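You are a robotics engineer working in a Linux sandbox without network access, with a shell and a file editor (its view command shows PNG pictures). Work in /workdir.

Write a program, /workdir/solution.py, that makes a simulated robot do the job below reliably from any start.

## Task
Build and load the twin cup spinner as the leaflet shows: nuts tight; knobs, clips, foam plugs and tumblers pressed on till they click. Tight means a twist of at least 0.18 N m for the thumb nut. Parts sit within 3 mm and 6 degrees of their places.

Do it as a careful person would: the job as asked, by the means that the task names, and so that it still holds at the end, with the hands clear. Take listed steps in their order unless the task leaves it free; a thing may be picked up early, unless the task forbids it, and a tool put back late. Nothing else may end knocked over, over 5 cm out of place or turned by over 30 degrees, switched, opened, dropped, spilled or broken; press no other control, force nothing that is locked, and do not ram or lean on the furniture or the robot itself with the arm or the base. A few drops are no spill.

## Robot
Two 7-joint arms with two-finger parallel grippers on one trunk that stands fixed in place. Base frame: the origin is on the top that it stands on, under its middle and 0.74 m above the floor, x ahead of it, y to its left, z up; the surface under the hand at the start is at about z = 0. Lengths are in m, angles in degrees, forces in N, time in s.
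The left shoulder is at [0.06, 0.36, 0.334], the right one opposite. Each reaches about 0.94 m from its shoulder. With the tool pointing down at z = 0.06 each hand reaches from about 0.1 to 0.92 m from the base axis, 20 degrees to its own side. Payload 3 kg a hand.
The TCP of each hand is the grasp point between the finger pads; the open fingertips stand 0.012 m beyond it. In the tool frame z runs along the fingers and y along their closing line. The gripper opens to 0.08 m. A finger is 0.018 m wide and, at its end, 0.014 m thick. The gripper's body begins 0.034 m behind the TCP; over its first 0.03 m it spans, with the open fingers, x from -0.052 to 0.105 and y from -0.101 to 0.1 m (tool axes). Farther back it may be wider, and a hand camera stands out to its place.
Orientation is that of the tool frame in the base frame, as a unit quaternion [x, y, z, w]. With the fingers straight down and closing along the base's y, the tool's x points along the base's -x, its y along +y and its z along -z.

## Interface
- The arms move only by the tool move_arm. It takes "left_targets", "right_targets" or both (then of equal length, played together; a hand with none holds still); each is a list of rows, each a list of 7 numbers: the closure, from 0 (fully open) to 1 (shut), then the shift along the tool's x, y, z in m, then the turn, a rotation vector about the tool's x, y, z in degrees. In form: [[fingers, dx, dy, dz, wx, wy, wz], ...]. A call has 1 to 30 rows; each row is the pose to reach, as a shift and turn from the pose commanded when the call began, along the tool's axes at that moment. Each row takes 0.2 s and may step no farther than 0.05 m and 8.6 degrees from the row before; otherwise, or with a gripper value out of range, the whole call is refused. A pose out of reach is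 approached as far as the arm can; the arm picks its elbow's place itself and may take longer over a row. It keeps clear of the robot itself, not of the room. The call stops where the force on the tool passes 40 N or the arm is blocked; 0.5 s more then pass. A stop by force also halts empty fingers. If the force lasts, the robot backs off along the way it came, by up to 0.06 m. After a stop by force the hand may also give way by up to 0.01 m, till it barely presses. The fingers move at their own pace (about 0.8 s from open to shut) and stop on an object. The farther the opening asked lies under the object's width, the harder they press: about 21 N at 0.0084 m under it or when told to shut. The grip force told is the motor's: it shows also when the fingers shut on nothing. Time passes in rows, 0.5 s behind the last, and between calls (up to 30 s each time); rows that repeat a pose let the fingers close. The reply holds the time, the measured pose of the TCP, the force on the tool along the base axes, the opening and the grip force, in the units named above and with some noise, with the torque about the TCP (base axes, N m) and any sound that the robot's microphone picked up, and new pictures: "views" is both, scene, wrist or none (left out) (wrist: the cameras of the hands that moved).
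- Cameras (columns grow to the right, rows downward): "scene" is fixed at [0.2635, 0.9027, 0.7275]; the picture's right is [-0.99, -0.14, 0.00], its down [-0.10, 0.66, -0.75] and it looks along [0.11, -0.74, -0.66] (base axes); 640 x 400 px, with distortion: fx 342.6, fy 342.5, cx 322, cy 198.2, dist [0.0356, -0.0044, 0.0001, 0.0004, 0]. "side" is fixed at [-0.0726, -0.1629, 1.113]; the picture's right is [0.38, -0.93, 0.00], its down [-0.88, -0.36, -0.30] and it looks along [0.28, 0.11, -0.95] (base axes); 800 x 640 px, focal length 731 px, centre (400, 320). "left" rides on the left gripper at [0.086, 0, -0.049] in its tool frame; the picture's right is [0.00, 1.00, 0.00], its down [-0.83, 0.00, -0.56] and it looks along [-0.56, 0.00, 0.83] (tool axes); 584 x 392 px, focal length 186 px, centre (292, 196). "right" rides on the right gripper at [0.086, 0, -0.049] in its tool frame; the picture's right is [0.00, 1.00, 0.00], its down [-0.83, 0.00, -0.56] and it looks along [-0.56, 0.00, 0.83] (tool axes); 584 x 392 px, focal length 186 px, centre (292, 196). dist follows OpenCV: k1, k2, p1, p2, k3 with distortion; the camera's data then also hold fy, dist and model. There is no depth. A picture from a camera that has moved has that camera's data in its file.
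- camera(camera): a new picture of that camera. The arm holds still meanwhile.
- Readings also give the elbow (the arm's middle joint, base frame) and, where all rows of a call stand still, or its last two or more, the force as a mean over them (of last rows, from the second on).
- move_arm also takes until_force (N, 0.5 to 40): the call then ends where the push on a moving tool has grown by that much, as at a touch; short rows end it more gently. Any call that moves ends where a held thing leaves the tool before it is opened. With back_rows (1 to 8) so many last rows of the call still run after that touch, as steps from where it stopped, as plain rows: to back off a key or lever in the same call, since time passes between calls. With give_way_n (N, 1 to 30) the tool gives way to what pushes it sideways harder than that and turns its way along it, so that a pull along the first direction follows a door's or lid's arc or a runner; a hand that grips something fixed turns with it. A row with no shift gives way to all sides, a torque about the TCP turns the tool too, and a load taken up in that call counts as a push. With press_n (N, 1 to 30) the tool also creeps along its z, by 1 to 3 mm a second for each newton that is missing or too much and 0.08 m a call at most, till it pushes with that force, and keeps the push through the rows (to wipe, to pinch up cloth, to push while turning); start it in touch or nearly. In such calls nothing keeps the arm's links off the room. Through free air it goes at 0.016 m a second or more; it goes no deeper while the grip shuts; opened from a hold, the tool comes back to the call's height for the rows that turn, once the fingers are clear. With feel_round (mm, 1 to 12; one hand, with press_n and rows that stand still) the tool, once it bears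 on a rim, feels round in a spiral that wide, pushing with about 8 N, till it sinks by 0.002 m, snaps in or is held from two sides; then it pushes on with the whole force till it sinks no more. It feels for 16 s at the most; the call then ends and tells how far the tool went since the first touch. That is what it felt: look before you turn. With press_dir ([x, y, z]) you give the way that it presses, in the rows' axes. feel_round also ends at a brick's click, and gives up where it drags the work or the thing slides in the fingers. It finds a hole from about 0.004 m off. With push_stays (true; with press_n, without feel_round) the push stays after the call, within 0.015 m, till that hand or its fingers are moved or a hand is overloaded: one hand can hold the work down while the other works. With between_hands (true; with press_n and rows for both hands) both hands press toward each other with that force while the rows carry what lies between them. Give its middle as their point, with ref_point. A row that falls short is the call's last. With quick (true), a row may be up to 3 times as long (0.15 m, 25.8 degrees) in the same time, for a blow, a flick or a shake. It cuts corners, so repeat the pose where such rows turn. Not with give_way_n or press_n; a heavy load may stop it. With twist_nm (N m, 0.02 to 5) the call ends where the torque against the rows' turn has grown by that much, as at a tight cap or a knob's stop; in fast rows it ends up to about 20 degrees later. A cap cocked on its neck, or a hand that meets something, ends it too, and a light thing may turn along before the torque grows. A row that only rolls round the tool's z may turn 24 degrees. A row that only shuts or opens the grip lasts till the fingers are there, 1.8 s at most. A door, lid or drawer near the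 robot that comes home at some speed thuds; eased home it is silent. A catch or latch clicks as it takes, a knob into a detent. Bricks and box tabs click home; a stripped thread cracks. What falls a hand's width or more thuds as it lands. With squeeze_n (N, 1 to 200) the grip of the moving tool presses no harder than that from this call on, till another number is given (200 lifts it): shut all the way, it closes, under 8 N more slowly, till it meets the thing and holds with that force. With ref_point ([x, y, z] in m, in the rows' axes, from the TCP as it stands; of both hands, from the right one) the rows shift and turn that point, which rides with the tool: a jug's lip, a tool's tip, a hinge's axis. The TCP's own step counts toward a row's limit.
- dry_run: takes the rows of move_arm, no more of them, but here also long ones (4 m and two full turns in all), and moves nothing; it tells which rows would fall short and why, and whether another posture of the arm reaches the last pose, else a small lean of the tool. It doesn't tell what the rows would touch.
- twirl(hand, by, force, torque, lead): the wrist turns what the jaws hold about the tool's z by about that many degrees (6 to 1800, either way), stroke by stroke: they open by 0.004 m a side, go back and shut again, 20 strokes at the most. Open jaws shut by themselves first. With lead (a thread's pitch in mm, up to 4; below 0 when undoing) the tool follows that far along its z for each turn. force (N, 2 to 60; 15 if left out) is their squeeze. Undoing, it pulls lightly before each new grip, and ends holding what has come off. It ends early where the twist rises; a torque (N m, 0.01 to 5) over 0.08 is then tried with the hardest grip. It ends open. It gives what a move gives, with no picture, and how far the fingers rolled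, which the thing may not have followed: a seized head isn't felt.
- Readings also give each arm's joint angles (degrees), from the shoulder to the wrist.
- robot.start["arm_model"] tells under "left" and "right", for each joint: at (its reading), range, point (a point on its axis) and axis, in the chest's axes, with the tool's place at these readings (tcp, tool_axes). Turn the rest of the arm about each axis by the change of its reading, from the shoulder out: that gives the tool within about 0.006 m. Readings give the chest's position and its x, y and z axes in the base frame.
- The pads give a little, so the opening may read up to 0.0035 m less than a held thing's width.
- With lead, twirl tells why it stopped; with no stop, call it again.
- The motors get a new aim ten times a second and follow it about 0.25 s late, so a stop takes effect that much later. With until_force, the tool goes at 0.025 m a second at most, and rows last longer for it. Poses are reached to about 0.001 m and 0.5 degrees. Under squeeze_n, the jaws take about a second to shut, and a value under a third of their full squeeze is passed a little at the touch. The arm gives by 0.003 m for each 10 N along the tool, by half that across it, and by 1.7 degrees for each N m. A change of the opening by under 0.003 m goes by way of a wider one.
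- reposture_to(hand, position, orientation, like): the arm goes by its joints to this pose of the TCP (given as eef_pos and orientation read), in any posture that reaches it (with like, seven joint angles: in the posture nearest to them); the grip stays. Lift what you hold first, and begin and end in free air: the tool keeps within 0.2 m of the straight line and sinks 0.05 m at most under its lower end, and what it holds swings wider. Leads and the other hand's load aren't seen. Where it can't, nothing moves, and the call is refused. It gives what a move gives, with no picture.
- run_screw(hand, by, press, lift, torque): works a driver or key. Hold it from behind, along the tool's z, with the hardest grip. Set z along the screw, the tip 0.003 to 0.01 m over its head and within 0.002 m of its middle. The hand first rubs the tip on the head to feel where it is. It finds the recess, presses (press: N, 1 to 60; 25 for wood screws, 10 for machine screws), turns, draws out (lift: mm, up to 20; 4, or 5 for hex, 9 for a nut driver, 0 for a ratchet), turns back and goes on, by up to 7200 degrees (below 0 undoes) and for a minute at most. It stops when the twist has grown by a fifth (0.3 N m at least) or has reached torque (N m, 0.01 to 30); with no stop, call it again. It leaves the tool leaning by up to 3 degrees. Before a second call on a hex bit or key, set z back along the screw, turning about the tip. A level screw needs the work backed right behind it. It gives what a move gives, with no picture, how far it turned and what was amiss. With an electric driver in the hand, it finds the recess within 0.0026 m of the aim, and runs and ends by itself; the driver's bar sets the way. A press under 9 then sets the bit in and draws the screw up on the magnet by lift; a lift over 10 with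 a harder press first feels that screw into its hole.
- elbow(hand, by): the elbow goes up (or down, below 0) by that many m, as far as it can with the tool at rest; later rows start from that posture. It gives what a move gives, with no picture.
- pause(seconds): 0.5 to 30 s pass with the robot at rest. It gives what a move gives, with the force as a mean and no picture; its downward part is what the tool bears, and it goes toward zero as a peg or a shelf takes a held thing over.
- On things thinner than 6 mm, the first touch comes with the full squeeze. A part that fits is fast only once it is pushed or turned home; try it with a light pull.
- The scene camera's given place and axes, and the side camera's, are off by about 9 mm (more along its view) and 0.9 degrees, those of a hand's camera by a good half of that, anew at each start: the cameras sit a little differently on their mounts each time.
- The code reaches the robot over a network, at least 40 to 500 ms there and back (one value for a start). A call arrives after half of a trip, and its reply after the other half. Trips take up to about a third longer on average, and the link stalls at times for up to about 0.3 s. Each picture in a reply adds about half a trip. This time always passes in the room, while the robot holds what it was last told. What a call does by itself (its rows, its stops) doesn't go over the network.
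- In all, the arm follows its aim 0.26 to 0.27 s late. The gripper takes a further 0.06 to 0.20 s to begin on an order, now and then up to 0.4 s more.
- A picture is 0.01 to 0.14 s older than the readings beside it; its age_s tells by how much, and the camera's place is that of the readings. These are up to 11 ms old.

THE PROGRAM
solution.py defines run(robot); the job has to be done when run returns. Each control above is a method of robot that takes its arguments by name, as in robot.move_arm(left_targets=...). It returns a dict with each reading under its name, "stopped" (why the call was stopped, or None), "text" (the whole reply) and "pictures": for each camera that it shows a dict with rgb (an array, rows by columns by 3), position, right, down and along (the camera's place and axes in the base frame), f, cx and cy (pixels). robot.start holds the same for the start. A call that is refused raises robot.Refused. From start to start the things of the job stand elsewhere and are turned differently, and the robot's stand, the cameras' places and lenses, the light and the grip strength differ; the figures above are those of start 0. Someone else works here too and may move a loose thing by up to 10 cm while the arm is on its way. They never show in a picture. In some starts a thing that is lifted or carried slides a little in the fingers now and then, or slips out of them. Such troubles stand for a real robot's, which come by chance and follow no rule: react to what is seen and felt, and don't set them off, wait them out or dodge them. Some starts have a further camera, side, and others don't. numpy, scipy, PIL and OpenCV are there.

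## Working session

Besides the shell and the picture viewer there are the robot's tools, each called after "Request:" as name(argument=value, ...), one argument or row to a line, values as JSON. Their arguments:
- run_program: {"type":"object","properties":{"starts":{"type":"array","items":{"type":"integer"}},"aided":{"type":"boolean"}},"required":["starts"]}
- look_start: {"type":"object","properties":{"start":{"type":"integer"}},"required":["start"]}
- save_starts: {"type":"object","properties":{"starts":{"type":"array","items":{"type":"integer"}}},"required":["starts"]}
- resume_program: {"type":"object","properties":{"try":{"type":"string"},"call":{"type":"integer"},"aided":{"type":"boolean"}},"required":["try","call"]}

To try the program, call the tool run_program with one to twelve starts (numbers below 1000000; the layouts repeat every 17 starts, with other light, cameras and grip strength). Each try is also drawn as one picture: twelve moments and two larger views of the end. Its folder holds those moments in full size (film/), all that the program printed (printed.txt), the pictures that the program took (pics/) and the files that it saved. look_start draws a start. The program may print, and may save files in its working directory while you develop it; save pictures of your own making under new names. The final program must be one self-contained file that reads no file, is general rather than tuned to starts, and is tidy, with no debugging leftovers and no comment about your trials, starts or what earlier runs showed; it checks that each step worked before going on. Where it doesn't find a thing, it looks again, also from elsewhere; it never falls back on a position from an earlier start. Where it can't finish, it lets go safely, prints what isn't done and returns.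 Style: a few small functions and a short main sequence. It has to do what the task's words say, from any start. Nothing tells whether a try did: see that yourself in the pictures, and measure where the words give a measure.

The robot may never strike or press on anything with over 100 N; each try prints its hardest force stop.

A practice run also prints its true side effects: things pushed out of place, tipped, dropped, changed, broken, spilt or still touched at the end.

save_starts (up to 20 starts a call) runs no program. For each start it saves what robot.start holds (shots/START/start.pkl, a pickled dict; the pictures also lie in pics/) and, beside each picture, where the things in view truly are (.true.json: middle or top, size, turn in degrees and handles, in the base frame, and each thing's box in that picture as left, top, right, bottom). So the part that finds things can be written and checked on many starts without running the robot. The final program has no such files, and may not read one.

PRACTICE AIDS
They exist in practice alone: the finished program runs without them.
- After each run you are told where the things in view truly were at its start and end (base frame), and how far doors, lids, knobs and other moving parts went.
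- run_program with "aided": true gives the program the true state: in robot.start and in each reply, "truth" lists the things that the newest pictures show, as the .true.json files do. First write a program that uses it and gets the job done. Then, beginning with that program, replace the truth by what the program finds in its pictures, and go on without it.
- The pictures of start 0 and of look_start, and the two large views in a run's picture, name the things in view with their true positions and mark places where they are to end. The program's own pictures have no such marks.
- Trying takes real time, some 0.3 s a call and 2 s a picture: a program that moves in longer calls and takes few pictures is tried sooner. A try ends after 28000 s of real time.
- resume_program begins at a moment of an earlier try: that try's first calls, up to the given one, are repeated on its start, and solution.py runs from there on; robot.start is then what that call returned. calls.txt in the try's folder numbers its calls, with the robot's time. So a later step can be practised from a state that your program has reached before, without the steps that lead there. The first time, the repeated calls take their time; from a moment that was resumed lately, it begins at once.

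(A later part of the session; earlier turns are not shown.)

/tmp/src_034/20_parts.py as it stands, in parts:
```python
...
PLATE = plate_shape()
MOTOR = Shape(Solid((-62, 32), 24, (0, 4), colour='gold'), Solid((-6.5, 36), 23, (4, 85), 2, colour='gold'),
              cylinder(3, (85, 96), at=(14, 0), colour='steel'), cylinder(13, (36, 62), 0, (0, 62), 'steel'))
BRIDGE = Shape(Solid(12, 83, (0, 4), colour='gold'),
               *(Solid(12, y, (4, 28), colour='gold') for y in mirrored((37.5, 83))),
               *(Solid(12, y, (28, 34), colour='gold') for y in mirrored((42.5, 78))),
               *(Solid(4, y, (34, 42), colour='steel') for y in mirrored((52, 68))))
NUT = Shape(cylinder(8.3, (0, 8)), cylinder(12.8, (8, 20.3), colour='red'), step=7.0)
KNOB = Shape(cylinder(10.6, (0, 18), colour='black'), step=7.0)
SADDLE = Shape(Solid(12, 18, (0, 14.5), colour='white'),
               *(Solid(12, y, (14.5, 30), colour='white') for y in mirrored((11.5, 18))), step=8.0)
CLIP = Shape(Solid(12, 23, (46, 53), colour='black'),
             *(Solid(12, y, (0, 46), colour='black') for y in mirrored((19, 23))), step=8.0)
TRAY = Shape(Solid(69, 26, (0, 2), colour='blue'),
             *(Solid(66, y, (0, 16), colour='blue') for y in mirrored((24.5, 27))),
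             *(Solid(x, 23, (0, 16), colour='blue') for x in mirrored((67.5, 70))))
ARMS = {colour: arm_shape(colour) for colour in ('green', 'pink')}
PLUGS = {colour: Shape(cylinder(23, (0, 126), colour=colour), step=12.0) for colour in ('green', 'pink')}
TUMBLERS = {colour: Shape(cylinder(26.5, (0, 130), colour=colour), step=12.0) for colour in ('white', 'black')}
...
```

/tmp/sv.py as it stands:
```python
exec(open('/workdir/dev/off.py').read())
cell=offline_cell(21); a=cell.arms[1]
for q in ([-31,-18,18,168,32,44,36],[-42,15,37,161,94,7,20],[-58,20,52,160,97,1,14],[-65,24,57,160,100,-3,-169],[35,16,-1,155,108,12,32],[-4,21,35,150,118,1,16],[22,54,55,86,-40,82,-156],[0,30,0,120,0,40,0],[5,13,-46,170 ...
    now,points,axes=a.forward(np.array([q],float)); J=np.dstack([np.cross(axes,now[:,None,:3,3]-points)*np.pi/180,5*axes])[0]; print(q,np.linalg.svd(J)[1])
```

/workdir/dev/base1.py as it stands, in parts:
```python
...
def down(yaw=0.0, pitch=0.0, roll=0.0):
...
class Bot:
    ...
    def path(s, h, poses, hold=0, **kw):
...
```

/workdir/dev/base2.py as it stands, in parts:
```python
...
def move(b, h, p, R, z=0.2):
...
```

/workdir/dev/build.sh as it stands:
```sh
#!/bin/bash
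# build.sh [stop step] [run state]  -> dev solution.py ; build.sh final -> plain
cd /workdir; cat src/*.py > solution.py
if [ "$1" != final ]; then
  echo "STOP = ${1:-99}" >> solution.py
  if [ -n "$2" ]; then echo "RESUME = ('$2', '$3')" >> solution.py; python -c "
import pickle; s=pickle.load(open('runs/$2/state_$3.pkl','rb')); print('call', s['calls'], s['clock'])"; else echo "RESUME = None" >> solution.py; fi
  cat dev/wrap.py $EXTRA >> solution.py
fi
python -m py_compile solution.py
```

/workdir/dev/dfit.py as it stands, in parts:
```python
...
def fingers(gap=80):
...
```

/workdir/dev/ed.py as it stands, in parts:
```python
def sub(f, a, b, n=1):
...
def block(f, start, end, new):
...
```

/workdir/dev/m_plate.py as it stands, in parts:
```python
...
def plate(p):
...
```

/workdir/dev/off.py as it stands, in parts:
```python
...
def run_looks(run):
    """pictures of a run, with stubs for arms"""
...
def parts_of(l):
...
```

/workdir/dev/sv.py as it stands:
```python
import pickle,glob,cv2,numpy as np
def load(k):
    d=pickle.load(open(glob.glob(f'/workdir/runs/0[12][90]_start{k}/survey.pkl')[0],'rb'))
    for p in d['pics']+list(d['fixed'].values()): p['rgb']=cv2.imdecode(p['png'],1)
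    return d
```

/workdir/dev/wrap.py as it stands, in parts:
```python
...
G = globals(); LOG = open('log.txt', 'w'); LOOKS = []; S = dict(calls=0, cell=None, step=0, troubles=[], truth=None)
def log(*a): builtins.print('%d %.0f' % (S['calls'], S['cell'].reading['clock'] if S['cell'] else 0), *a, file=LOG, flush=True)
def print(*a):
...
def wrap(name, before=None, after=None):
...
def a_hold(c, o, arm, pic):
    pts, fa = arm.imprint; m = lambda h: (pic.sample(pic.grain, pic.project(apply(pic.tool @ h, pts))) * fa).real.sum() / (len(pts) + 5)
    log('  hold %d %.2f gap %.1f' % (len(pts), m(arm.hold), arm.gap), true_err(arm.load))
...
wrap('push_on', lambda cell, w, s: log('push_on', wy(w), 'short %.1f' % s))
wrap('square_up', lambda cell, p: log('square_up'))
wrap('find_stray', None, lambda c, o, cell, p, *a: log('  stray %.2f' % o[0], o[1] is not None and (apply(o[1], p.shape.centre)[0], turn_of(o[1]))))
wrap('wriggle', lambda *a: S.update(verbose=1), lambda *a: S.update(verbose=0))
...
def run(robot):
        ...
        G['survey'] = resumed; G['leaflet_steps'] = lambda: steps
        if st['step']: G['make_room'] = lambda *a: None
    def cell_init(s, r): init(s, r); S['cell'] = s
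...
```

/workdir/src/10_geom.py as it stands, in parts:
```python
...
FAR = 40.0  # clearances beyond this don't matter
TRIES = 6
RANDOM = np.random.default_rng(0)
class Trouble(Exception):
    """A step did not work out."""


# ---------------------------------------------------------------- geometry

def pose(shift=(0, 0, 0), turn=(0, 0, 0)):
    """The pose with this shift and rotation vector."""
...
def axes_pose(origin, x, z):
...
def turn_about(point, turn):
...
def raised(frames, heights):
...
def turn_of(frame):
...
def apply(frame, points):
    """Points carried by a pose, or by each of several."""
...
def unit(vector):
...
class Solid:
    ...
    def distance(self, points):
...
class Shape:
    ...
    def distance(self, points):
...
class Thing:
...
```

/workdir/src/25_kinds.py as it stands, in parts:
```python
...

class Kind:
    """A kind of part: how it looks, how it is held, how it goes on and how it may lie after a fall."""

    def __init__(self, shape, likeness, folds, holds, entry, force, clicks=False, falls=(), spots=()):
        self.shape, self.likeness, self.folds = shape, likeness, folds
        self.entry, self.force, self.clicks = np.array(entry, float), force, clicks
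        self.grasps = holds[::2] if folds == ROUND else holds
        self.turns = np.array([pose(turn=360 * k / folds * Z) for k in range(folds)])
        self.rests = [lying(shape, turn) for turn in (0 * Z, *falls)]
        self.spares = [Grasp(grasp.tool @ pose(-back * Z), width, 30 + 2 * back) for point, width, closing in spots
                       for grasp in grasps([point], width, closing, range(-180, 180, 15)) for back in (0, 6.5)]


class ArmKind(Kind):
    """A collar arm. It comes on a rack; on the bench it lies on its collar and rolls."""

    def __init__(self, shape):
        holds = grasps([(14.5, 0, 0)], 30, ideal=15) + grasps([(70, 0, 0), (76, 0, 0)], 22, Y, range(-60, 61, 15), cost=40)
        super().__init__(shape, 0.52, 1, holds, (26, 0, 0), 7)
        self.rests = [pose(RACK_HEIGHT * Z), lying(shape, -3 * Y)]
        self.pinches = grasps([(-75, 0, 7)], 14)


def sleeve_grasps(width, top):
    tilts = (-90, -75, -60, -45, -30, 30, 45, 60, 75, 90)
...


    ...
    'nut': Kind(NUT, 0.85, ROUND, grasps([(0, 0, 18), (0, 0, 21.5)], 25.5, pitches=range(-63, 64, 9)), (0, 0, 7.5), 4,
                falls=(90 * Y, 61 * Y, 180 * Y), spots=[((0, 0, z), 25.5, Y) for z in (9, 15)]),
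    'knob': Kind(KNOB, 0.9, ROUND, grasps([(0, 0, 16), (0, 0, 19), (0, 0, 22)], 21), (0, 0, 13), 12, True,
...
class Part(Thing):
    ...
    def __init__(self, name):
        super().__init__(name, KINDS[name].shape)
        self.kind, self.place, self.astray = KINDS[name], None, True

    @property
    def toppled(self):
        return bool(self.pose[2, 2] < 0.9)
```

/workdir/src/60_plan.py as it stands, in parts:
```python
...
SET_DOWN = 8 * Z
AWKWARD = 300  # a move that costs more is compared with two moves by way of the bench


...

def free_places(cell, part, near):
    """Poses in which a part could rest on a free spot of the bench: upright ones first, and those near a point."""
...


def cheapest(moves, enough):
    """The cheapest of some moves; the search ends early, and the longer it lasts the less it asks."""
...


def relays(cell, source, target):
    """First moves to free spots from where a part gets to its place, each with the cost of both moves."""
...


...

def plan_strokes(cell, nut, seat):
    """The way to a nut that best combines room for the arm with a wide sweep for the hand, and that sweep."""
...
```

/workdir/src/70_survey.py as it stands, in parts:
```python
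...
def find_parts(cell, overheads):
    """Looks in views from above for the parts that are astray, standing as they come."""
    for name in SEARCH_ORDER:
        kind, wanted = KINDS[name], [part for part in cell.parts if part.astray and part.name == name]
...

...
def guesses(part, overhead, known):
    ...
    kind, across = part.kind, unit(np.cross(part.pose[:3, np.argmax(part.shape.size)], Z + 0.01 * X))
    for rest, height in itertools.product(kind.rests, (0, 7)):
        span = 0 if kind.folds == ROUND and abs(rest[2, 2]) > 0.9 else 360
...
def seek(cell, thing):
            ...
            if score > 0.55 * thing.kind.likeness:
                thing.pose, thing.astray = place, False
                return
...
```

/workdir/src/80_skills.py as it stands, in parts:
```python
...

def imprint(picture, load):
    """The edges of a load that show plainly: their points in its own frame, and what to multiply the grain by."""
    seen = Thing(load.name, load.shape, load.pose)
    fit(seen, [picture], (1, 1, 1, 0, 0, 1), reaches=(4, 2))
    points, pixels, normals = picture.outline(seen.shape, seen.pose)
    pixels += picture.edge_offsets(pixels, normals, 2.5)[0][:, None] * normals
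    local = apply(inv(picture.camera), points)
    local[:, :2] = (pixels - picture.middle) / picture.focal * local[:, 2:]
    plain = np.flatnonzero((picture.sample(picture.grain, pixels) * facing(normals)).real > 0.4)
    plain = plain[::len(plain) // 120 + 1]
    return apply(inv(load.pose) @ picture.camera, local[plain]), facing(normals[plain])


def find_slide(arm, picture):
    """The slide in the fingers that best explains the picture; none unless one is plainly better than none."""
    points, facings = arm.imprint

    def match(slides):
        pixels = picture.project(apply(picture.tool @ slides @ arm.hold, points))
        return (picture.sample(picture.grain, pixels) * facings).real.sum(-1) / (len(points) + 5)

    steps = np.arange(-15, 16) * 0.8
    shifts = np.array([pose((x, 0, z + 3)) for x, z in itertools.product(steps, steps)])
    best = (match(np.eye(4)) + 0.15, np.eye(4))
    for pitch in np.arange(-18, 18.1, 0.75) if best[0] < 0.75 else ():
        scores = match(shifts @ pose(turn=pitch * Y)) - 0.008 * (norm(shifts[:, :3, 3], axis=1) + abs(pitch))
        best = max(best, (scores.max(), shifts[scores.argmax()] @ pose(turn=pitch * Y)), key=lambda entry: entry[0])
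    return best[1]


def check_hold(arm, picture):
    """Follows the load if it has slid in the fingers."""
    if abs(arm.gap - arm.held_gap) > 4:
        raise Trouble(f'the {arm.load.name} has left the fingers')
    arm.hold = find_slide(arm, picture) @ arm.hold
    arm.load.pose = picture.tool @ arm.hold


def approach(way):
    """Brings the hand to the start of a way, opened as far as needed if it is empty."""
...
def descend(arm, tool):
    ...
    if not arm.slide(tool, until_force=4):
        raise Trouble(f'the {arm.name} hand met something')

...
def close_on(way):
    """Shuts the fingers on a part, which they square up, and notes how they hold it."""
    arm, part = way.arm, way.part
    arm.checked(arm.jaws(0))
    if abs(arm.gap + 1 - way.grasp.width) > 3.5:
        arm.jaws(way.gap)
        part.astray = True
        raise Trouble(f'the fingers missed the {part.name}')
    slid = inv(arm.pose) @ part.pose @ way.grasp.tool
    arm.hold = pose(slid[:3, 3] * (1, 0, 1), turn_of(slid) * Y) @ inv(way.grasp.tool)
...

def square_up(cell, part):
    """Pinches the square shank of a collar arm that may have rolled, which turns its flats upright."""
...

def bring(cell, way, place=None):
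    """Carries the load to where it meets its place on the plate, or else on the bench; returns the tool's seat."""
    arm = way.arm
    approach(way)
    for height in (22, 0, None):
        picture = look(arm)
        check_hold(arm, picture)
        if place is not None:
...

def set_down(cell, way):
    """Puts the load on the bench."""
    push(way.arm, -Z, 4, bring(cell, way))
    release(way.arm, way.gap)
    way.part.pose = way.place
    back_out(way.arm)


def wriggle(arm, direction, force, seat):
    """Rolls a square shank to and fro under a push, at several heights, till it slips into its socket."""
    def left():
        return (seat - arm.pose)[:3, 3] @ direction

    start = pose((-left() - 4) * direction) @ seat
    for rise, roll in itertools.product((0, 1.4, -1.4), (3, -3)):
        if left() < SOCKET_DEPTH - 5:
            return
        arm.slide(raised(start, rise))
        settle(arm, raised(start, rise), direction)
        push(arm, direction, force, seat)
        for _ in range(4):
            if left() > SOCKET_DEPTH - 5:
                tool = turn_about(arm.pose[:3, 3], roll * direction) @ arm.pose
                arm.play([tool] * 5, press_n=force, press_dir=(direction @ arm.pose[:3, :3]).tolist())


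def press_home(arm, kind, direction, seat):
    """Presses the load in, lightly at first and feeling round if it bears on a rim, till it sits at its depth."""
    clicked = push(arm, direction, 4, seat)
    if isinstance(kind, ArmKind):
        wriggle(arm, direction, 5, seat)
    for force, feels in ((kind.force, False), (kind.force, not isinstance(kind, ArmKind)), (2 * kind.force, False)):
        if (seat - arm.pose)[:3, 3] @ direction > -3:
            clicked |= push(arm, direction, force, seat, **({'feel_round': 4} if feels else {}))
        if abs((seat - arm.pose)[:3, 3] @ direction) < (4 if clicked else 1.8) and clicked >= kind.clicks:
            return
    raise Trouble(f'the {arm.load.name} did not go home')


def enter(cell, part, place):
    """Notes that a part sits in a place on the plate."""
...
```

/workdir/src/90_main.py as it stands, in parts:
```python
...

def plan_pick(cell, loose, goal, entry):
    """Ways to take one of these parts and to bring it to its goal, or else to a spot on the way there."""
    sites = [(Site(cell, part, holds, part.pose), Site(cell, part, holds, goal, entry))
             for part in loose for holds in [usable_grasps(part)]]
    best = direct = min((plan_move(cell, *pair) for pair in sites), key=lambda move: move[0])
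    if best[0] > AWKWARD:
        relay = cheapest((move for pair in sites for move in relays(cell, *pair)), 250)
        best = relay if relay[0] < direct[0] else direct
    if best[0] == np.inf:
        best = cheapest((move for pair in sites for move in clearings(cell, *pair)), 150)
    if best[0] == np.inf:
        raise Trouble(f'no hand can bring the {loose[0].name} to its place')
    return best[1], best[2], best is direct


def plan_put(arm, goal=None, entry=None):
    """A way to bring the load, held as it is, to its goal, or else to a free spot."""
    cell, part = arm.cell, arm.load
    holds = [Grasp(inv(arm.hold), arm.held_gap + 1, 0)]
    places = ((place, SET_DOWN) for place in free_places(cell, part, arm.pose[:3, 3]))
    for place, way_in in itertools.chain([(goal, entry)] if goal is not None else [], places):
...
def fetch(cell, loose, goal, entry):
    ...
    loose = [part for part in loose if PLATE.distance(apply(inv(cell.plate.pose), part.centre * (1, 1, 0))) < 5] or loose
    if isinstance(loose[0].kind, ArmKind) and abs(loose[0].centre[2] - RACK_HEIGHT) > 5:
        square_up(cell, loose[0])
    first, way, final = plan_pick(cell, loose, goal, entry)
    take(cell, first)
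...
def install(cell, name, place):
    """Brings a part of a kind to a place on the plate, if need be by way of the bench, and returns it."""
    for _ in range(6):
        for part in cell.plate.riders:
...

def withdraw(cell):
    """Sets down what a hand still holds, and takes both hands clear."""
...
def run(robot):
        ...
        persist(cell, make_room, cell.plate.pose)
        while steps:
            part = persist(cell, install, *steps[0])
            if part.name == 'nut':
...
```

View /workdir/v/a.png

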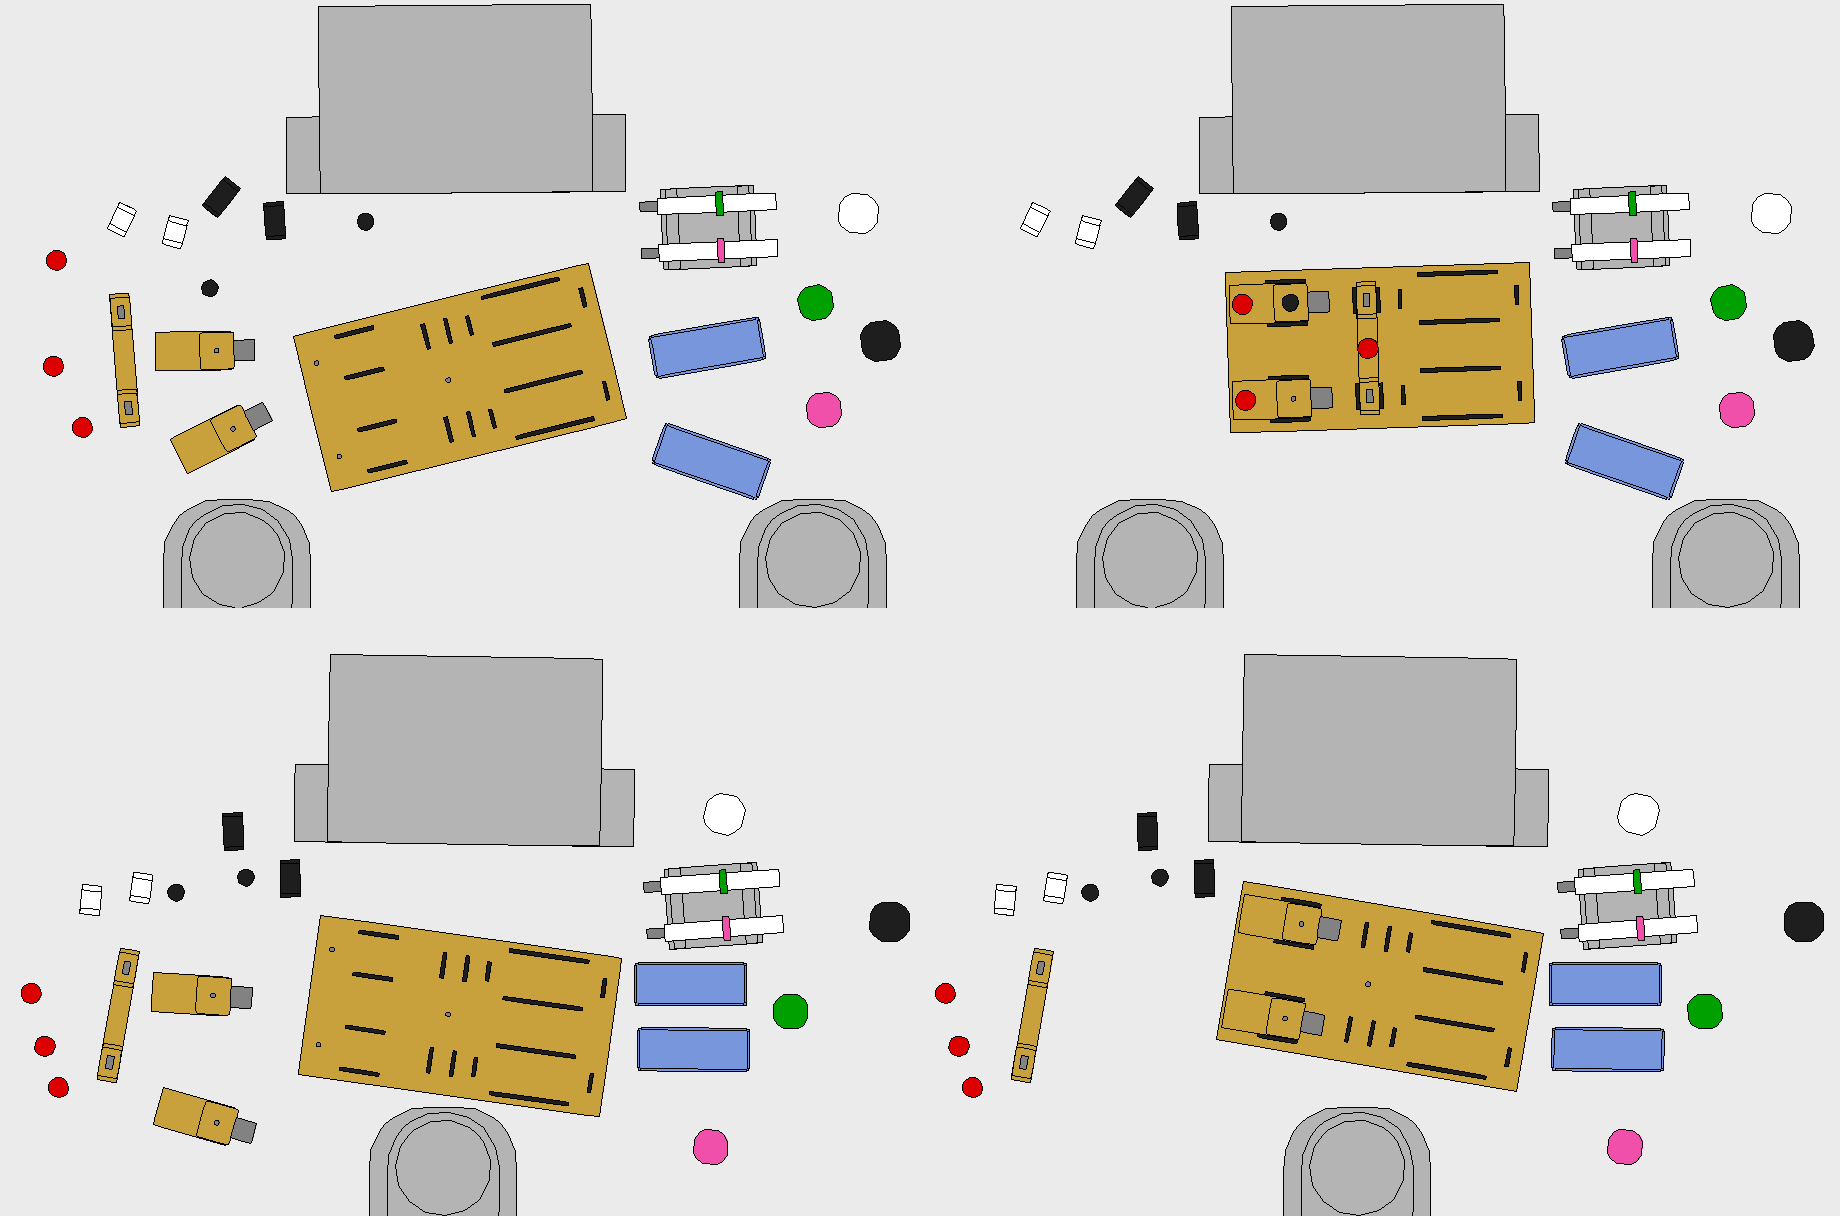

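```bash
cd /workdir; sed -n '116,137p' runs/036_start57/calls.txt | cut -c1-200; grep -h -A4 "drag plate" runs/036*/log.txt | grep -v "^--" | grep -E "drag|~|PRINT" | sed -E 's/ +/ /g' | cut -c1-130; cat /tmp/l6.py
```

```text
116 246.8 s camera
117 248.9 s move_arm
118 251.7 s move_arm
119 253.0 s move_arm
120 254.2 s move_arm
121 255.5 s move_arm
122 256.8 s move_arm
123 258.7 s move_arm
124 259.0 s camera
125 261.9 s move_arm
126 263.1 s move_arm
127 263.4 s camera
128 264.8 s move_arm
129 268.5 s move_arm
130 269.7 s move_arm
131 272.9 s move_arm
132 274.2 s move_arm
133 275.4 s move_arm
134 277.0 s move_arm
135 277.3 s camera
136 281.0 s move_arm
137 283.9 s reposture_to
59 112 drag plate right cost -4 tilt -15 gap 22 width 6 at [-170. 60. 23.] [25.9 35.2 0.0/-1.9]
71 165 ~ move_arm stopped in row 1 (right hand): the force on the tool changed by as much as was asked; the commanded pose now l
55 107 drag plate right cost -7 tilt 0 gap 22 width 6 at [-170. 60. 23.] [43.5 -10.7 0.0/-11.4]
65 160 ~ move_arm stopped in row 15 (right hand): the held thing left the tool; the commanded pose is now the measured one
66 164 ~ move_arm stopped in row 1 (right hand): the force on the tool changed by as much as was asked; the commanded pose now l
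69 169 drag plate left cost 32 tilt 30 gap 22 width 6 at [-170. 60. 25.] [20.8 -8.3 0.0/-5.7]
80 196 ~ move_arm stopped in row 1 (left hand): the force on the tool changed by as much as was asked; the commanded pose now li
54 101 drag plate left cost 15 tilt 0 gap 22 width 6 at [-170. -60. 23.] [-16.3 4.2 0.0/3.6]
64 150 ~ move_arm stopped in row 1 (left hand): the force on the tool changed by as much as was asked; the commanded pose now li
52 84 drag plate right cost 16 tilt 0 gap 22 width 6 at [-170. 60. 23.] [-16.5 -1.1 0.0/3.6]
54 94 drag plate left cost 91 tilt -15 gap 22 width 6 at [-15. 0. 23.] [44.3 -6.3 0.0/-1.0]
64 138 PRINT Trying again: the left arm fell short
64 138 drag plate left cost 118 tilt 15 gap 22 width 6 at [-15. 0. 23.] [44.3 -6.3 0.0/-1.0]
72 154 PRINT Trying again: the left arm fell short
72 154 drag plate left cost 161 tilt -15 gap 22 width 6 at [-15. 0. 23.] [44.3 -6.3 0.0/-1.0]
81 170 PRINT Trying again: the left arm fell short
81 170 drag plate right cost 151 tilt 0 gap 22 width 6 at [-15. 0. 23.] [44.3 -6.3 0.0/-1.0]
93 196 ~ move_arm stopped in row 11 (right hand): the held thing left the tool; the commanded pose is now the measured one
97 203 PRINT Trying again: the plate is not where it was
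107 222 drag plate left cost 25 tilt -15 gap 22 width 6 at [-15. 0. 23.] [35.4 -5.4 0.0/-0.8]
121 254 ~ move_arm stopped in row 1 (left hand): the force on the tool changed by as much as was asked; the commanded pose now li
124 259 drag plate left cost 24 tilt -15 gap 22 width 6 at [-15. 0. 23.] [35.4 -5.4 0.0/-0.8]
132 273 ~ move_arm stopped in row 1 (left hand): the force on the tool changed by as much as was asked; the commanded pose now li
53 96 drag plate right cost -4 tilt -15 gap 22 width 6 at [-170. -60. 23.] [-18.0 27.9 0.0/4.0]
65 146 ~ move_arm stopped in row 1 (right hand): the force on the tool changed by as much as was asked; the commanded pose now l
52 86 drag plate right cost 23 tilt 0 gap 22 width 6 at [-170. 60. 23.] [-16.4 -1.2 0.0/3.6]
54 84 drag plate right cost 12 tilt 15 gap 22 width 6 at [-170. 60. 23.] [-26.5 -18.8 0.0/4.0]
63 125 ~ move_arm stopped in row 10 (right hand): the force on the tool passed its limit at 40 N (the readings are from after th
64 128 ~ move_arm stopped in row 1 (right hand): the force on the tool changed by as much as was asked; the commanded pose now l
52 87 drag plate left cost 6 tilt -15 gap 22 width 6 at [-170. -60. 23.] [-26.9 34.4 0.0/1.9]
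63 141 ~ move_arm stopped in row 1 (left hand): the force on the tool changed by as much as was asked; the commanded pose now li
exec(open('/workdir/dev/off.py').read())
cell=offline_cell(23); P0=cell.plate.pose.copy(); print(P0[:3,3],cell.room['leaflet'].pose[:3,3],[a.home for a in cell.arms])
orig=[p.pose for p in cell.parts]
for dx,dy,yaw in eval(sys.argv[1]):
    cell.plate.pose=pose((dx,dy,0))@P0@pose(turn=yaw*Z); out=[]
    for p,o in zip(cell.parts,orig): p.pose,p.place=o,None
    rim=PLATE.solids[0].outline(15)[0]; out.append('room %d'%clearance(apply(cell.plate.pose,rim)[None],cell.standing(cell.plate))[0])
    for name,place in leaflet_steps()[:16]:
        goal=cell.plate.pose@place; entry=cell.plate.pose[:3,:3]@KINDS[name].entry
        p=[p for p in cell.parts if p.name==name and p.place is None][0]
        s=Site(cell,p,usable_grasps(p),goal,entry)
        c=[min([w.cost for w in s.ways(a)],default=999) for a in cell.arms]
        if min(c)>60: out.append('%s%+d %d/%d(%d)'%(name.split()[-1][:3],place[1,3]/60,*c,len(s.open)))
        p.pose=goal; p.place=place
        if name=='nut':
            try: w,sw=plan_strokes(cell,p,pose(-6.7*Z)@goal); out.append('s%d %s%d'%(sw,w.arm.name[0],w.cost))
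            except Trouble: out.append('NOSTROKE')
    print(dx,dy,yaw,' | '.join(out),flush=True)
```

```bash
cd /workdir; cp -r src /tmp/src_036; cat dev/ed.py; cat > /tmp/e1.py <<'E'
exec(open('/workdir/dev/ed.py').read())
block('25','class Kind:','def sleeve_grasps','''class Kind:
    """A kind of part: how it looks, how it is held and how it goes on; how it may lie after a fall and be held then."""

    def __init__(self, shape, likeness, folds, holds, entry, force, clicks=False, falls=(), spots=()):
        self.shape, self.likeness, self.folds = shape, likeness, folds
        self.entry, self.force, self.clicks = np.array(entry, float), force, clicks
        self.turns = np.array([pose(turn=360 * k / folds * Z) for k in range(folds)])
        self.rests = [lying(shape, turn) for turn in (0 * Z, *falls)]
        self.grasps = holds[::1 + (folds == ROUND)]
        self.spares = [Grasp(grasp.tool @ pose(-back * Z), width, 30 + 2 * back) for point, width, closing in spots
                       for grasp in grasps([point], width, closing, range(-180, 180, 15))[::1 + (folds == ROUND)]
                       for back in (0, 5, 9.5)]


class ArmKind(Kind):
    """A collar arm. It comes on a rack; on the bench it lies on its collar and rolls."""

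    def __init__(self, shape):
        holds = grasps([(14.5, 0, 0), (14.5, 0, 4)], 30, ideal=15) + grasps([(72, 0, 2)], 22, Y, range(0, 61, 15), cost=60)
        super().__init__(shape, 0.52, 1, holds, (26, 0, 0), 10)
        self.rests = [lying(shape, -3 * Y), pose(RACK_HEIGHT * Z)]


''')
block('25','def sleeve_grasps','SEARCH_ORDER','''def sleeve_kind(shape, likeness, entry):
    """A plug or a tumbler: it comes standing and goes on lying."""
    (width, _, top), tilts = shape.size, (-90, -75, -60, -45, -30, 30, 45, 60, 75, 90)
    holds = [Grasp(grasp.tool, width, 0.2 * (45 - depth)) for depth in (45, 28, 14)
             for grasp in grasps([(0, 0, top - depth)], width, pitches=tilts)]
    return Kind(shape, likeness, ROUND, holds, (entry, 0, 0), 12, True, (90 * Y, 180 * Y),
                [((0, 0, z), width, Y) for z in (30, top - 30)])


ROUND = 24
RACK_HEIGHT = 27
AXIS_HEIGHT = 69  # of the motors' sockets
NUT_TRAVEL = 6.7  # how far a nut runs down its stud
TIGHT = 0.23  # N m
DRAG_LEVER = 200  # how far from its middle the plate rubs on the bench
KINDS = {
    'motor': Kind(
        MOTOR, 0.67, 1, grasps([(14, 0, 70), (14, 0, 76)], 48)
        + grasps([(14, y, z) for y, z in ((16, 33), (-16, 33), (22, 82), (-22, 82), (0, 88.5))], 44, X,
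                 range(-75, 76, 15), cost=80), (0, 0, 17), 8, falls=(64 * Y, 90 * X, -90 * X, -124 * Y),
        spots=[((14, y, z), 44, X) for y in (-14, 14) for z in (33, 78)] + [((10, 0, 60), 48, Y)]),
    'bridge': Kind(
        BRIDGE, 0.6, 2, grasps([(0, 60, 22)], 46) + grasps([(0, 60, 22), (0, 74, 24)], 24, X, cost=60), (0, 0, 17), 8,
        falls=(90 * Y, 180 * Y), spots=[((x, 60, 19), 46, Y) for x in (-4, 4)]),
    'nut': Kind(
        NUT, 0.85, ROUND, grasps([(0, 0, 18), (0, 0, 21.5)], 25.5, pitches=range(-63, 64, 9)), (0, 0, 7.5), 4,
        falls=(61 * Y, 90 * Y, 180 * Y), spots=[((0, 0, z), 25.5, Y) for z in (9, 14)]),
    'knob': Kind(
        KNOB, 0.9, ROUND, grasps([(0, 0, 16), (0, 0, 19), (0, 0, 22)], 21), (0, 0, 13), 12, True,
        falls=(90 * Y, 180 * Y), spots=[((0, 0, z), 21, Y) for z in (7, 11)]),
    'saddle': Kind(
        SADDLE, 0.45, 2, grasps([(0, 0, 21), (0, 0, 26)], 36)[::2]
        + grasps([(0, 0, 17), (0, 14, 24), (0, -14, 24)], 24, X, cost=50)[::2], (0, 0, 11), 8,
        falls=(90 * Y, 90 * X, 180 * X), spots=[((0, 0, 15), 36, Y), ((0, 0, 11), 24, X)]),
    'tray': Kind(
        TRAY, 0.8, 2, grasps([(0, 0, 17.5), (0, 0, 20.5), (25, 0, 20.5), (-25, 0, 20.5)], 54)[::2], (0, 0, 7), 6,
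        falls=(90 * Y, 180 * Y), spots=[((x, 0, z), 54, Y) for x in (-50, 50) for z in (5, 11)]),
    'clip': Kind(
        CLIP, 0.76, 2, grasps([(0, 0, 44)], 46)[::2]
        + grasps([(0, 0, 59.5), (0, 19, 55), (0, -19, 55)], 24, X, cost=80)[::2], (0, 0, 48), 12, True,
        falls=(90 * Y, 90 * X, 180 * X), spots=[((0, 0, z), 46, Y) for z in (20, 42)] + [((0, 20, 48), 24, X)]),
    **{f'{colour} arm': ArmKind(shape) for colour, shape in ARMS.items()},
    **{f'{colour} plug': sleeve_kind(shape, 0.84, 71) for colour, shape in PLUGS.items()},
    'white tumbler': sleeve_kind(TUMBLERS['white'], 0.58, 122),
    'black tumbler': sleeve_kind(TUMBLERS['black'], 0.9, 122),
}
''')
sub('25','''        self.kind, self.place, self.astray = KINDS[name], None, True
''','''        self.kind, self.place, self.astray = KINDS[name], None, True
        self.ends_known = True  # after a fall, the open end of a plain cylinder looks like the closed one
''')
sub('25',"return bool(self.pose[2, 2] < 0.9)","return bool(self.pose[2, 2] < 0.85)")

# ---- planning
sub('60',"AWKWARD = 300  # a move that costs more is compared with two moves by way of the bench\n","")
block('60','def free_places','def cheapest','''def bench_places(cell, part, near):
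    """Poses in which a part could rest on a free spot of the bench: upright ones first, and those near a point."""
    spots = np.array(list(itertools.product(range(180, 620, 30), range(-900, 700, 30), [0.0])))
    others = [thing for thing in cell.obstacles(part) if thing.name != 'bench']
    room = clearance(spots[:, None] + 3 * Z, others, max(norm(part.shape.size[:2]), part.shape.size[2]) / 2)
    cramped = np.maximum(330 - cdist(spots, [arm.points[1] * (1, 1, 0) for arm in cell.arms]).min(1), 0)
    taken, kind = [], part.kind
    for spot in spots[room > 12][np.argsort((norm(spots - near, axis=1) - 8 * room + 3 * cramped)[room > 12])]:
        if len(taken) < 8 and all(norm(spot - other) > 110 for other in taken):
            taken.append(spot)
    for rest, spot in itertools.product(kind.rests[:1] if isinstance(kind, ArmKind) else kind.rests, taken):
        for yaw in range(0, 360 // (kind.folds if abs(rest[2, 2]) > 0.9 else 1), 45):
            place = pose(spot, yaw * Z) @ rest
            yield pose((spot - apply(place, part.shape.centre)[0]) * (1, 1, 0)) @ place


def rim_places(cell, part, near):
    """Poses in which a collar arm lies on the bench with its shank on the plate's rim, where it rolls onto a flat."""
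    places = [cell.plate.pose @ axes_pose(point * (1, 1, 0), np.cross(tangent, Z), Z) @ pose(turn=yaw * Z)
              @ pose((74, 0, 14.75), -1.4 * Y) for point, tangent in zip(*PLATE.solids[0].outline(20))
              for yaw in (0, -30, 30)]
    points, taken = apply(np.array(places), part.shape.skin), []
    room = clearance(points, [thing for thing in cell.standing(part) if thing is not cell.plate])
    room[clearance(points + 3 * Z, [cell.plate]) < 2.5] = 0
    for k in np.argsort(norm(points.mean(1) - near, axis=1) - 8 * room):
        if room[k] > 6 and all(abs(points[k] - points[other]).max() > 50 for other in taken):
            taken.append(k)
    return [places[k] for k in taken]


def free_places(cell, part, near):
    """Poses in which a part can be put aside, the best first."""
    on_rim = rim_places(cell, part, near) if isinstance(part.kind, ArmKind) else []
    return itertools.chain(on_rim, bench_places(cell, part, near))


def awry(cell, part, place):
    """In how many quarter turns a part must be righted; one for a collar arm that may have rolled."""
    if not isinstance(part.kind, ArmKind):
        return int(place[2, 2] < 0.85) + int(place[2, 2] < -0.4)
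    shank, collar = apply(inv(cell.plate.pose) @ place, np.array([(-81, 0, 0), (14.5, 0, 0)]))
    on_rack = abs(shank[2] - RACK_HEIGHT) < 4 and abs(collar[2] - RACK_HEIGHT) < 4
    return int(not on_rack and not (abs(PLATE.distance(shank) - 6) < 0.7 and abs(collar[2] - 15) < 1))


''')
block('60','def relays','def plan_strokes','''def rightings(cell, source):
    """Moves that put a part that lies awry down in a better way."""
    part = source.part
    for place in free_places(cell, part, part.centre) if source.best_way(cell.arms) else ():
        if awry(cell, part, place) < awry(cell, part, part.pose):
            yield plan_move(cell, source, Site(cell, part, source.holds, place, SET_DOWN))


def relays(cell, source, target, direct):
    """First moves to free spots from where a part gets to its place, if that may beat the direct move."""
    part, ideal = source.part, target.best_way(cell.arms)
    worthwhile = ideal and (direct[0] == np.inf or direct[2].cost > ideal.cost + 50) and source.best_way(cell.arms)
    for place in free_places(cell, part, (part.centre + target.seats[0, :3, 3]) / 2) if worthwhile else ():
        if awry(cell, part, place):
            return
        relay = Site(cell, part, source.holds, place)
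        later = plan_move(cell, relay, target)[0] if source.open & relay.open else np.inf
        if later < direct[0]:
            cost, first, second = plan_move(cell, source, Site(cell, part, source.holds, place, SET_DOWN))
            yield later + 0.3 * cost, first, second


def removals(cell, part, point):
    """Moves that take a loose part away from a point."""
    site = Site(cell, part, usable_grasps(part), part.pose)
    for place in free_places(cell, part, part.centre) if site.best_way(cell.arms) else ():
        if norm(place[:3, 3] - point) > 200 and awry(cell, part, place) <= awry(cell, part, part.pose):
            yield plan_move(cell, site, Site(cell, part, site.holds, place, SET_DOWN))


def clearings(cell, source, target):
    """Moves that take a loose neighbour away from a part, or from its place if no hand gets there."""
    point = source.part.centre if target.best_way(cell.arms) else target.seats[:, :3, 3].mean(0)
    loose = [other for other in cell.parts if other.place is None and other is not source.part]
    for other in sorted(loose, key=lambda other: norm(other.centre - point) - other.shape.size[2]):
        if norm(other.centre - point) < 170:
            yield from removals(cell, other, point)


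''')
block('90','def plan_pick','def plan_put','''def plan_pick(cell, loose, goal, entry):
    """Ways to take one of these parts and to bring it to its goal, or else a step nearer to that."""
    ready = [part for part in loose if not awry(cell, part, part.pose)]
    sites = [(Site(cell, part, holds, part.pose), Site(cell, part, holds, goal, entry))
             for part in ready or loose for holds in [usable_grasps(part)]]
    if ready:
        direct = min((plan_move(cell, *pair) for pair in sites), key=lambda move: move[0])
        best = cheapest((move for pair in sites for move in relays(cell, *pair, direct)), 110)
        if direct[0] < np.inf and direct[0] <= best[0]:
            return *direct[1:], True
    else:
        best = cheapest((move for source, _ in sites for move in rightings(cell, source)), 120)
    if best[0] == np.inf:
        best = cheapest((move for pair in sites for move in clearings(cell, *pair)), 150)
    if best[0] == np.inf:
        raise Trouble(f'no hand can bring the {loose[0].name} to its place')
    return *best[1:], False


''')
sub('90','''    if isinstance(loose[0].kind, ArmKind) and abs(loose[0].centre[2] - RACK_HEIGHT) > 5:
        square_up(cell, loose[0])
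''','')
block('80','def square_up','def bring','')
E
python /tmp/e1.py; sed -n '/^def cheapest/,/^def rightings/p' src/60_plan.py
```

```text
def sub(f, a, b, n=1):
    f = '/workdir/' + (f if '/' in f else __import__('glob').glob('/workdir/src/%s*' % f)[0][9:]); s = open(f).read()
    assert s.count(a) >= 1, (f, a)
    open(f, 'w').write(s.replace(a, b) if n == 0 else s.replace(a, b, n))
def block(f, start, end, new):
    f = '/workdir/' + (f if '/' in f else __import__('glob').glob('/workdir/src/%s*' % f)[0][9:]); s = open(f).read()
    i = s.index(start); j = s.index(end, i) if end else len(s)
    open(f, 'w').write(s[:i] + new + s[j:])
def cheapest(moves, enough):
    """The cheapest of some moves; the search ends early, and the longer it lasts the less it asks."""
    best = (np.inf, None, None)
    for count, move in enumerate(moves):
        best = min(best, move, key=lambda move: move[0])
        if best[0] < enough + 15 * count:
            break
    return best


def rightings(cell, source):
```

```bash
cd /workdir; cat > /tmp/e2.py <<'E'
exec(open('/workdir/dev/ed.py').read())
sub('10','TRIES = 6','TRIES = 12')
sub('10','''    """A step did not work out."""
''','''    """A step did not work out."""


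class Touch(Trouble):
    """The hand or its load met something on the way down."""
''')
sub('25',"falls=(61 * Y, 90 * Y, 180 * Y)","falls=(90 * Y, 61 * Y, 180 * Y)")
sub('25',"falls=(64 * Y, 90 * X, -90 * X, -124 * Y)","falls=(90 * X, -90 * X, 64 * Y, -124 * Y)")
sub('25',"        self.grasps = holds[::1 +","        self.ends_alike = len(shape.solids) == 1\n        self.grasps = holds[::1 +")
sub('25',"        self.ends_known = True  # after a fall, the open end of a plain cylinder looks like the closed one\n","        self.maybe_reversed = False  # once it has been lost, a plain cylinder's open end may be either\n")
sub('70',"itertools.product(kind.rests, (0, 7))","itertools.product(kind.rests[:2] if kind.ends_alike else kind.rests, (0, 7))")
sub('70',"thing.pose, thing.astray = place, False","thing.pose, thing.astray, thing.maybe_reversed = place, False, thing.kind.ends_alike")
block('80','def imprint','def approach','''def imprint(picture, load):
    """The edges of a load that show plainly: their points in the tool's frame, and what to multiply the grain by."""
    seen = Thing(load.name, load.shape, load.pose)
    fit(seen, [picture], (1, 1, 1, 0, 0, 1), reaches=(4, 2))
    points, pixels, normals = picture.outline(seen.shape, seen.pose)
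    pixels += picture.edge_offsets(pixels, normals, 2.5)[0][:, None] * normals
    local = apply(inv(picture.camera), points)
    local[:, :2] = (pixels - picture.middle) / picture.focal * local[:, 2:]
    plain = np.flatnonzero((picture.sample(picture.grain, pixels) * facing(normals)).real > 0.4)
    plain = plain[::len(plain) // 120 + 1]
    return apply(picture.arm.mount, local[plain]), facing(normals[plain])


def find_slide(picture, points, facings):
    """The slide in the fingers that best explains the picture; none unless one is plainly better than none."""
    def match(slides):
        pixels = picture.project(apply(picture.tool @ slides, points))
        return (picture.sample(picture.grain, pixels) * facings).real.sum(-1) / (len(points) + 5)

    shifts = np.array([pose((x, 0, z)) for x in np.arange(-20, 20.1, 0.8) for z in np.arange(-4, 30, 0.8)])
    best = (match(np.eye(4)) + 0.15, np.eye(4))
    for pitch in np.arange(-18, 18.1, 0.75) if best[0] < 0.75 else ():
        scores = match(shifts @ pose(turn=pitch * Y)) - 0.005 * norm(shifts[:, :3, 3], axis=1) - 0.008 * abs(pitch)
        best = max(best, (scores.max(), shifts[scores.argmax()] @ pose(turn=pitch * Y)), key=lambda entry: entry[0])
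    return best[1]


def check_hold(arm, picture):
    """Follows the load if it has slid in the fingers."""
    if abs(arm.gap - arm.held_gap) > 4:
        raise Trouble(f'the {arm.load.name} has left the fingers')
    points, facings = arm.imprint
    slide = find_slide(picture, points, facings)
    arm.hold, arm.imprint = slide @ arm.hold, (apply(slide, points), facings)
    arm.load.pose = picture.tool @ arm.hold


''')
sub('80',"raise Trouble(f'the {arm.name} hand met something')","raise Touch(f'the {arm.name} hand met something')")
block('80','def set_down','def enter','''def set_down(cell, way):
    """Lowers the load till the bench bears it, even if that is a little sooner than expected, and lets go."""
    arm = way.arm
    try:
        seat = bring(cell, way)
    except Touch:
        seat = way.path[-1]
        if (arm.pose - seat)[2, 3] > 35:
            raise
    push(arm, -Z, 3, raised(seat, -5))
    release(arm, way.gap)
    way.part.pose = pose((way.part.pose - way.place)[:3, 3] * (1, 1, 0)) @ way.place
    back_out(arm)


def wriggle(arm, direction, force, seat):
    """Rolls a square shank that bears on its socket to and fro under a push, at several heights, till it slips in."""
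    def left():
        return (seat - arm.pose)[:3, 3] @ direction

    face = left()
    for rise, roll in itertools.product((0, 1.4, -1.4), (3, -3)):
        if left() < max(face - 6, 10):
            return
        start = raised(pose(-(face + 4) * direction) @ seat, rise)
        arm.slide(start)
        settle(arm, start, direction)
        push(arm, direction, force, seat)
        for _ in range(4):
            if left() > face - 6:
                tool = turn_about(arm.pose[:3, 3], roll * direction) @ arm.pose
                arm.play([tool] * 5, press_n=force, press_dir=(direction @ arm.pose[:3, :3]).tolist())


def press_home(arm, kind, direction, seat):
    """Presses the load in, lightly at first and feeling round if it bears on a rim; tells whether it got to its depth."""
    clicked, keyed = push(arm, direction, 4, seat), isinstance(kind, ArmKind)
    if keyed:
        wriggle(arm, direction, 5, seat)
    for force, feels in ((kind.force, False), (kind.force, True), (2 * kind.force, False))[:1 if keyed else 3]:
        if (seat - arm.pose)[:3, 3] @ direction > -3:
            clicked |= push(arm, direction, force, seat, **({'feel_round': 4} if feels else {}))
        if abs((seat - arm.pose)[:3, 3] @ direction) < (4.5 if clicked or keyed else 1.8) and clicked >= kind.clicks:
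            return True
    return False


''')
sub('80','''    arm = way.arm
    press_home(arm, way.part.kind, -unit(way.entry), cell.plate.pose @ place @ inv(arm.hold))
    release(arm, way.gap)
    enter(cell, way.part, place)
''','''    arm, part = way.arm, way.part
    if not press_home(arm, part.kind, -unit(way.entry), cell.plate.pose @ place @ inv(arm.hold)):
        arm.hold = arm.hold @ turn_about(part.shape.centre, 180 * Y * part.maybe_reversed)
        raise Trouble(f'the {part.name} did not go home')
    release(arm, way.gap)
    enter(cell, part, place)
''')
sub('90','''def withdraw''','''def free_corners(cell):
    """Takes away the small parts that the motors, once they stand, would shut in."""
    motors = {k: Thing('motor', MOTOR, cell.plate.pose @ place) for k, (_, place) in enumerate(leaflet_steps()[:2])}
    for part in cell.parts:
        if part.name != 'motor' and clearance(part.centre[None, None], motors.values(), 60)[0] < FAR:
            room, cell.room = cell.room, {**cell.room, **motors}
            way, cell.room = Site(cell, part, usable_grasps(part), part.pose).best_way(cell.arms), room
            _, first, second = cheapest(removals(cell, part, motors[0].centre) if not way or way.cost > 90 else (), 150)
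            if first:
                take(cell, first)
                set_down(cell, second)


def withdraw''')
sub('90','''        while steps:
''','''        persist(cell, free_corners)
        while steps:
''')
sub('90',"for _ in range(6):","for _ in range(TRIES):")
sub('dev/wrap.py',"wrap('square_up', lambda cell, p: log('square_up'))\n","")
sub('dev/wrap.py',"pts, fa = arm.imprint; m = lambda h: (pic.sample(pic.grain, pic.project(apply(pic.tool @ h, pts)))","pts, fa = arm.imprint; m = lambda h: (pic.sample(pic.grain, pic.project(apply(pic.tool @ h @ inv(arm.hold), pts)))")
sub('dev/wrap.py',"if st['step']: G['make_room'] = lambda *a: None","if st['step']: G['make_room'] = G['free_corners'] = lambda *a: None")
E
python /tmp/e2.py; dev/build.sh; grep -h "PRINT slid" runs/03[2-6]*/log.txt | sed -E 's/ +/ /g' | cut -c1-100
cat > /tmp/sl.py <<'E'
exec(open('/workdir/dev/off.py').read())
P,arms,L=run_looks('036_start51'); l=L[1061]; p=P[1061]; q=[q for q in parts_of(l) if q.held][0]; q.pose=p.tool@l['hold']
imp=imprint(p,q)
for c in (1065,1068,1070,1074):
    t=time.time(); S=find_slide(P[c],*imp); print(c,S[:3,3],turn_of(S),'world',P[c].tool[:3,:3]@S[:3,3],'down in tool',-P[c].tool[2,:3],round(time.time()-t,1),(P[c].sample(P[c].grain,P[c].project(apply(P[c].tool@S,imp[0])))*imp[1]).real.mean())
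E
OMP_NUM_THREADS=1 python /tmp/sl.py
```

```text
761 1695 PRINT slid green arm [-4. 0. 3.] 0.0 was 0.29
778 1776 PRINT slid green arm [-2.4 0. 0.6] 0.8 was 0.40
819 1866 PRINT slid green arm [0. 0. 0.6] -8.2 was 0.42
866 2019 PRINT slid green arm [-0.8 0. -0.2] 0.8 was 0.33
757 1806 PRINT slid green arm [-12. 0. -6.6] -2.3 was 0.25
777 1878 PRINT slid green arm [-2.4 0. 0.6] 1.5 was 0.35
818 1946 PRINT slid green arm [-0.8 0. 0.6] -6.0 was 0.33
843 1998 PRINT slid green arm [0. 0. 1.4] -2.2 was 0.34
329 650 PRINT slid nut [0. 0. 5.4] 0.0 was -0.08
352 684 PRINT slid nut [ 0. 0. -1.] 1.5 was 0.51
131 265 PRINT slid motor [-3.2 0. 2.2] -4.5 was 0.45
1065 2288 PRINT slid clip [-5.6 0. -9. ] -0.8 was 0.07
1070 2297 PRINT slid clip [ 4.8 0. -9. ] 0.7 was 0.06
191 413 PRINT slid nut [-4. 0. 7.8] -0.0 was 0.24
619 1321 PRINT slid knob [-0.8 0. -1.8] -0.0 was 0.51
1022 1939 PRINT slid clip [-1.6 0. -0.2] -0.0 was 0.46
393 856 PRINT slid nut [-1.6 0. 7.8] -0.7 was 0.11
1137 2360 PRINT slid pink arm [0.8 0. 0.6] 0.0 was 0.43
1065 [-12.8   0.   21.6] [ 0.  -4.5  0. ] world [ -0.16  -0.27 -25.11] down in tool [-0.5   0.    0.87] 1.1 0.6471112841979179
1068 [-12.    0.   21.6] [0. 0. 0.] world [  0.14   0.61 -24.7 ] down in tool [-0.51 -0.    0.86] 1.4 0.6277532608248644
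1070 [-8.8  0.  20. ] [0.  1.5 0. ] world [  0.45   2.39 -21.71] down in tool [-0.5  -0.    0.86] 1.1 0.5622579896319417
1074 [-8.8  0.  18.4] [ 0. -6.  0.] world [ -1.5    0.06 -20.34] down in tool [-0.5  -0.    0.87] 1.3 0.7233981407615123
```

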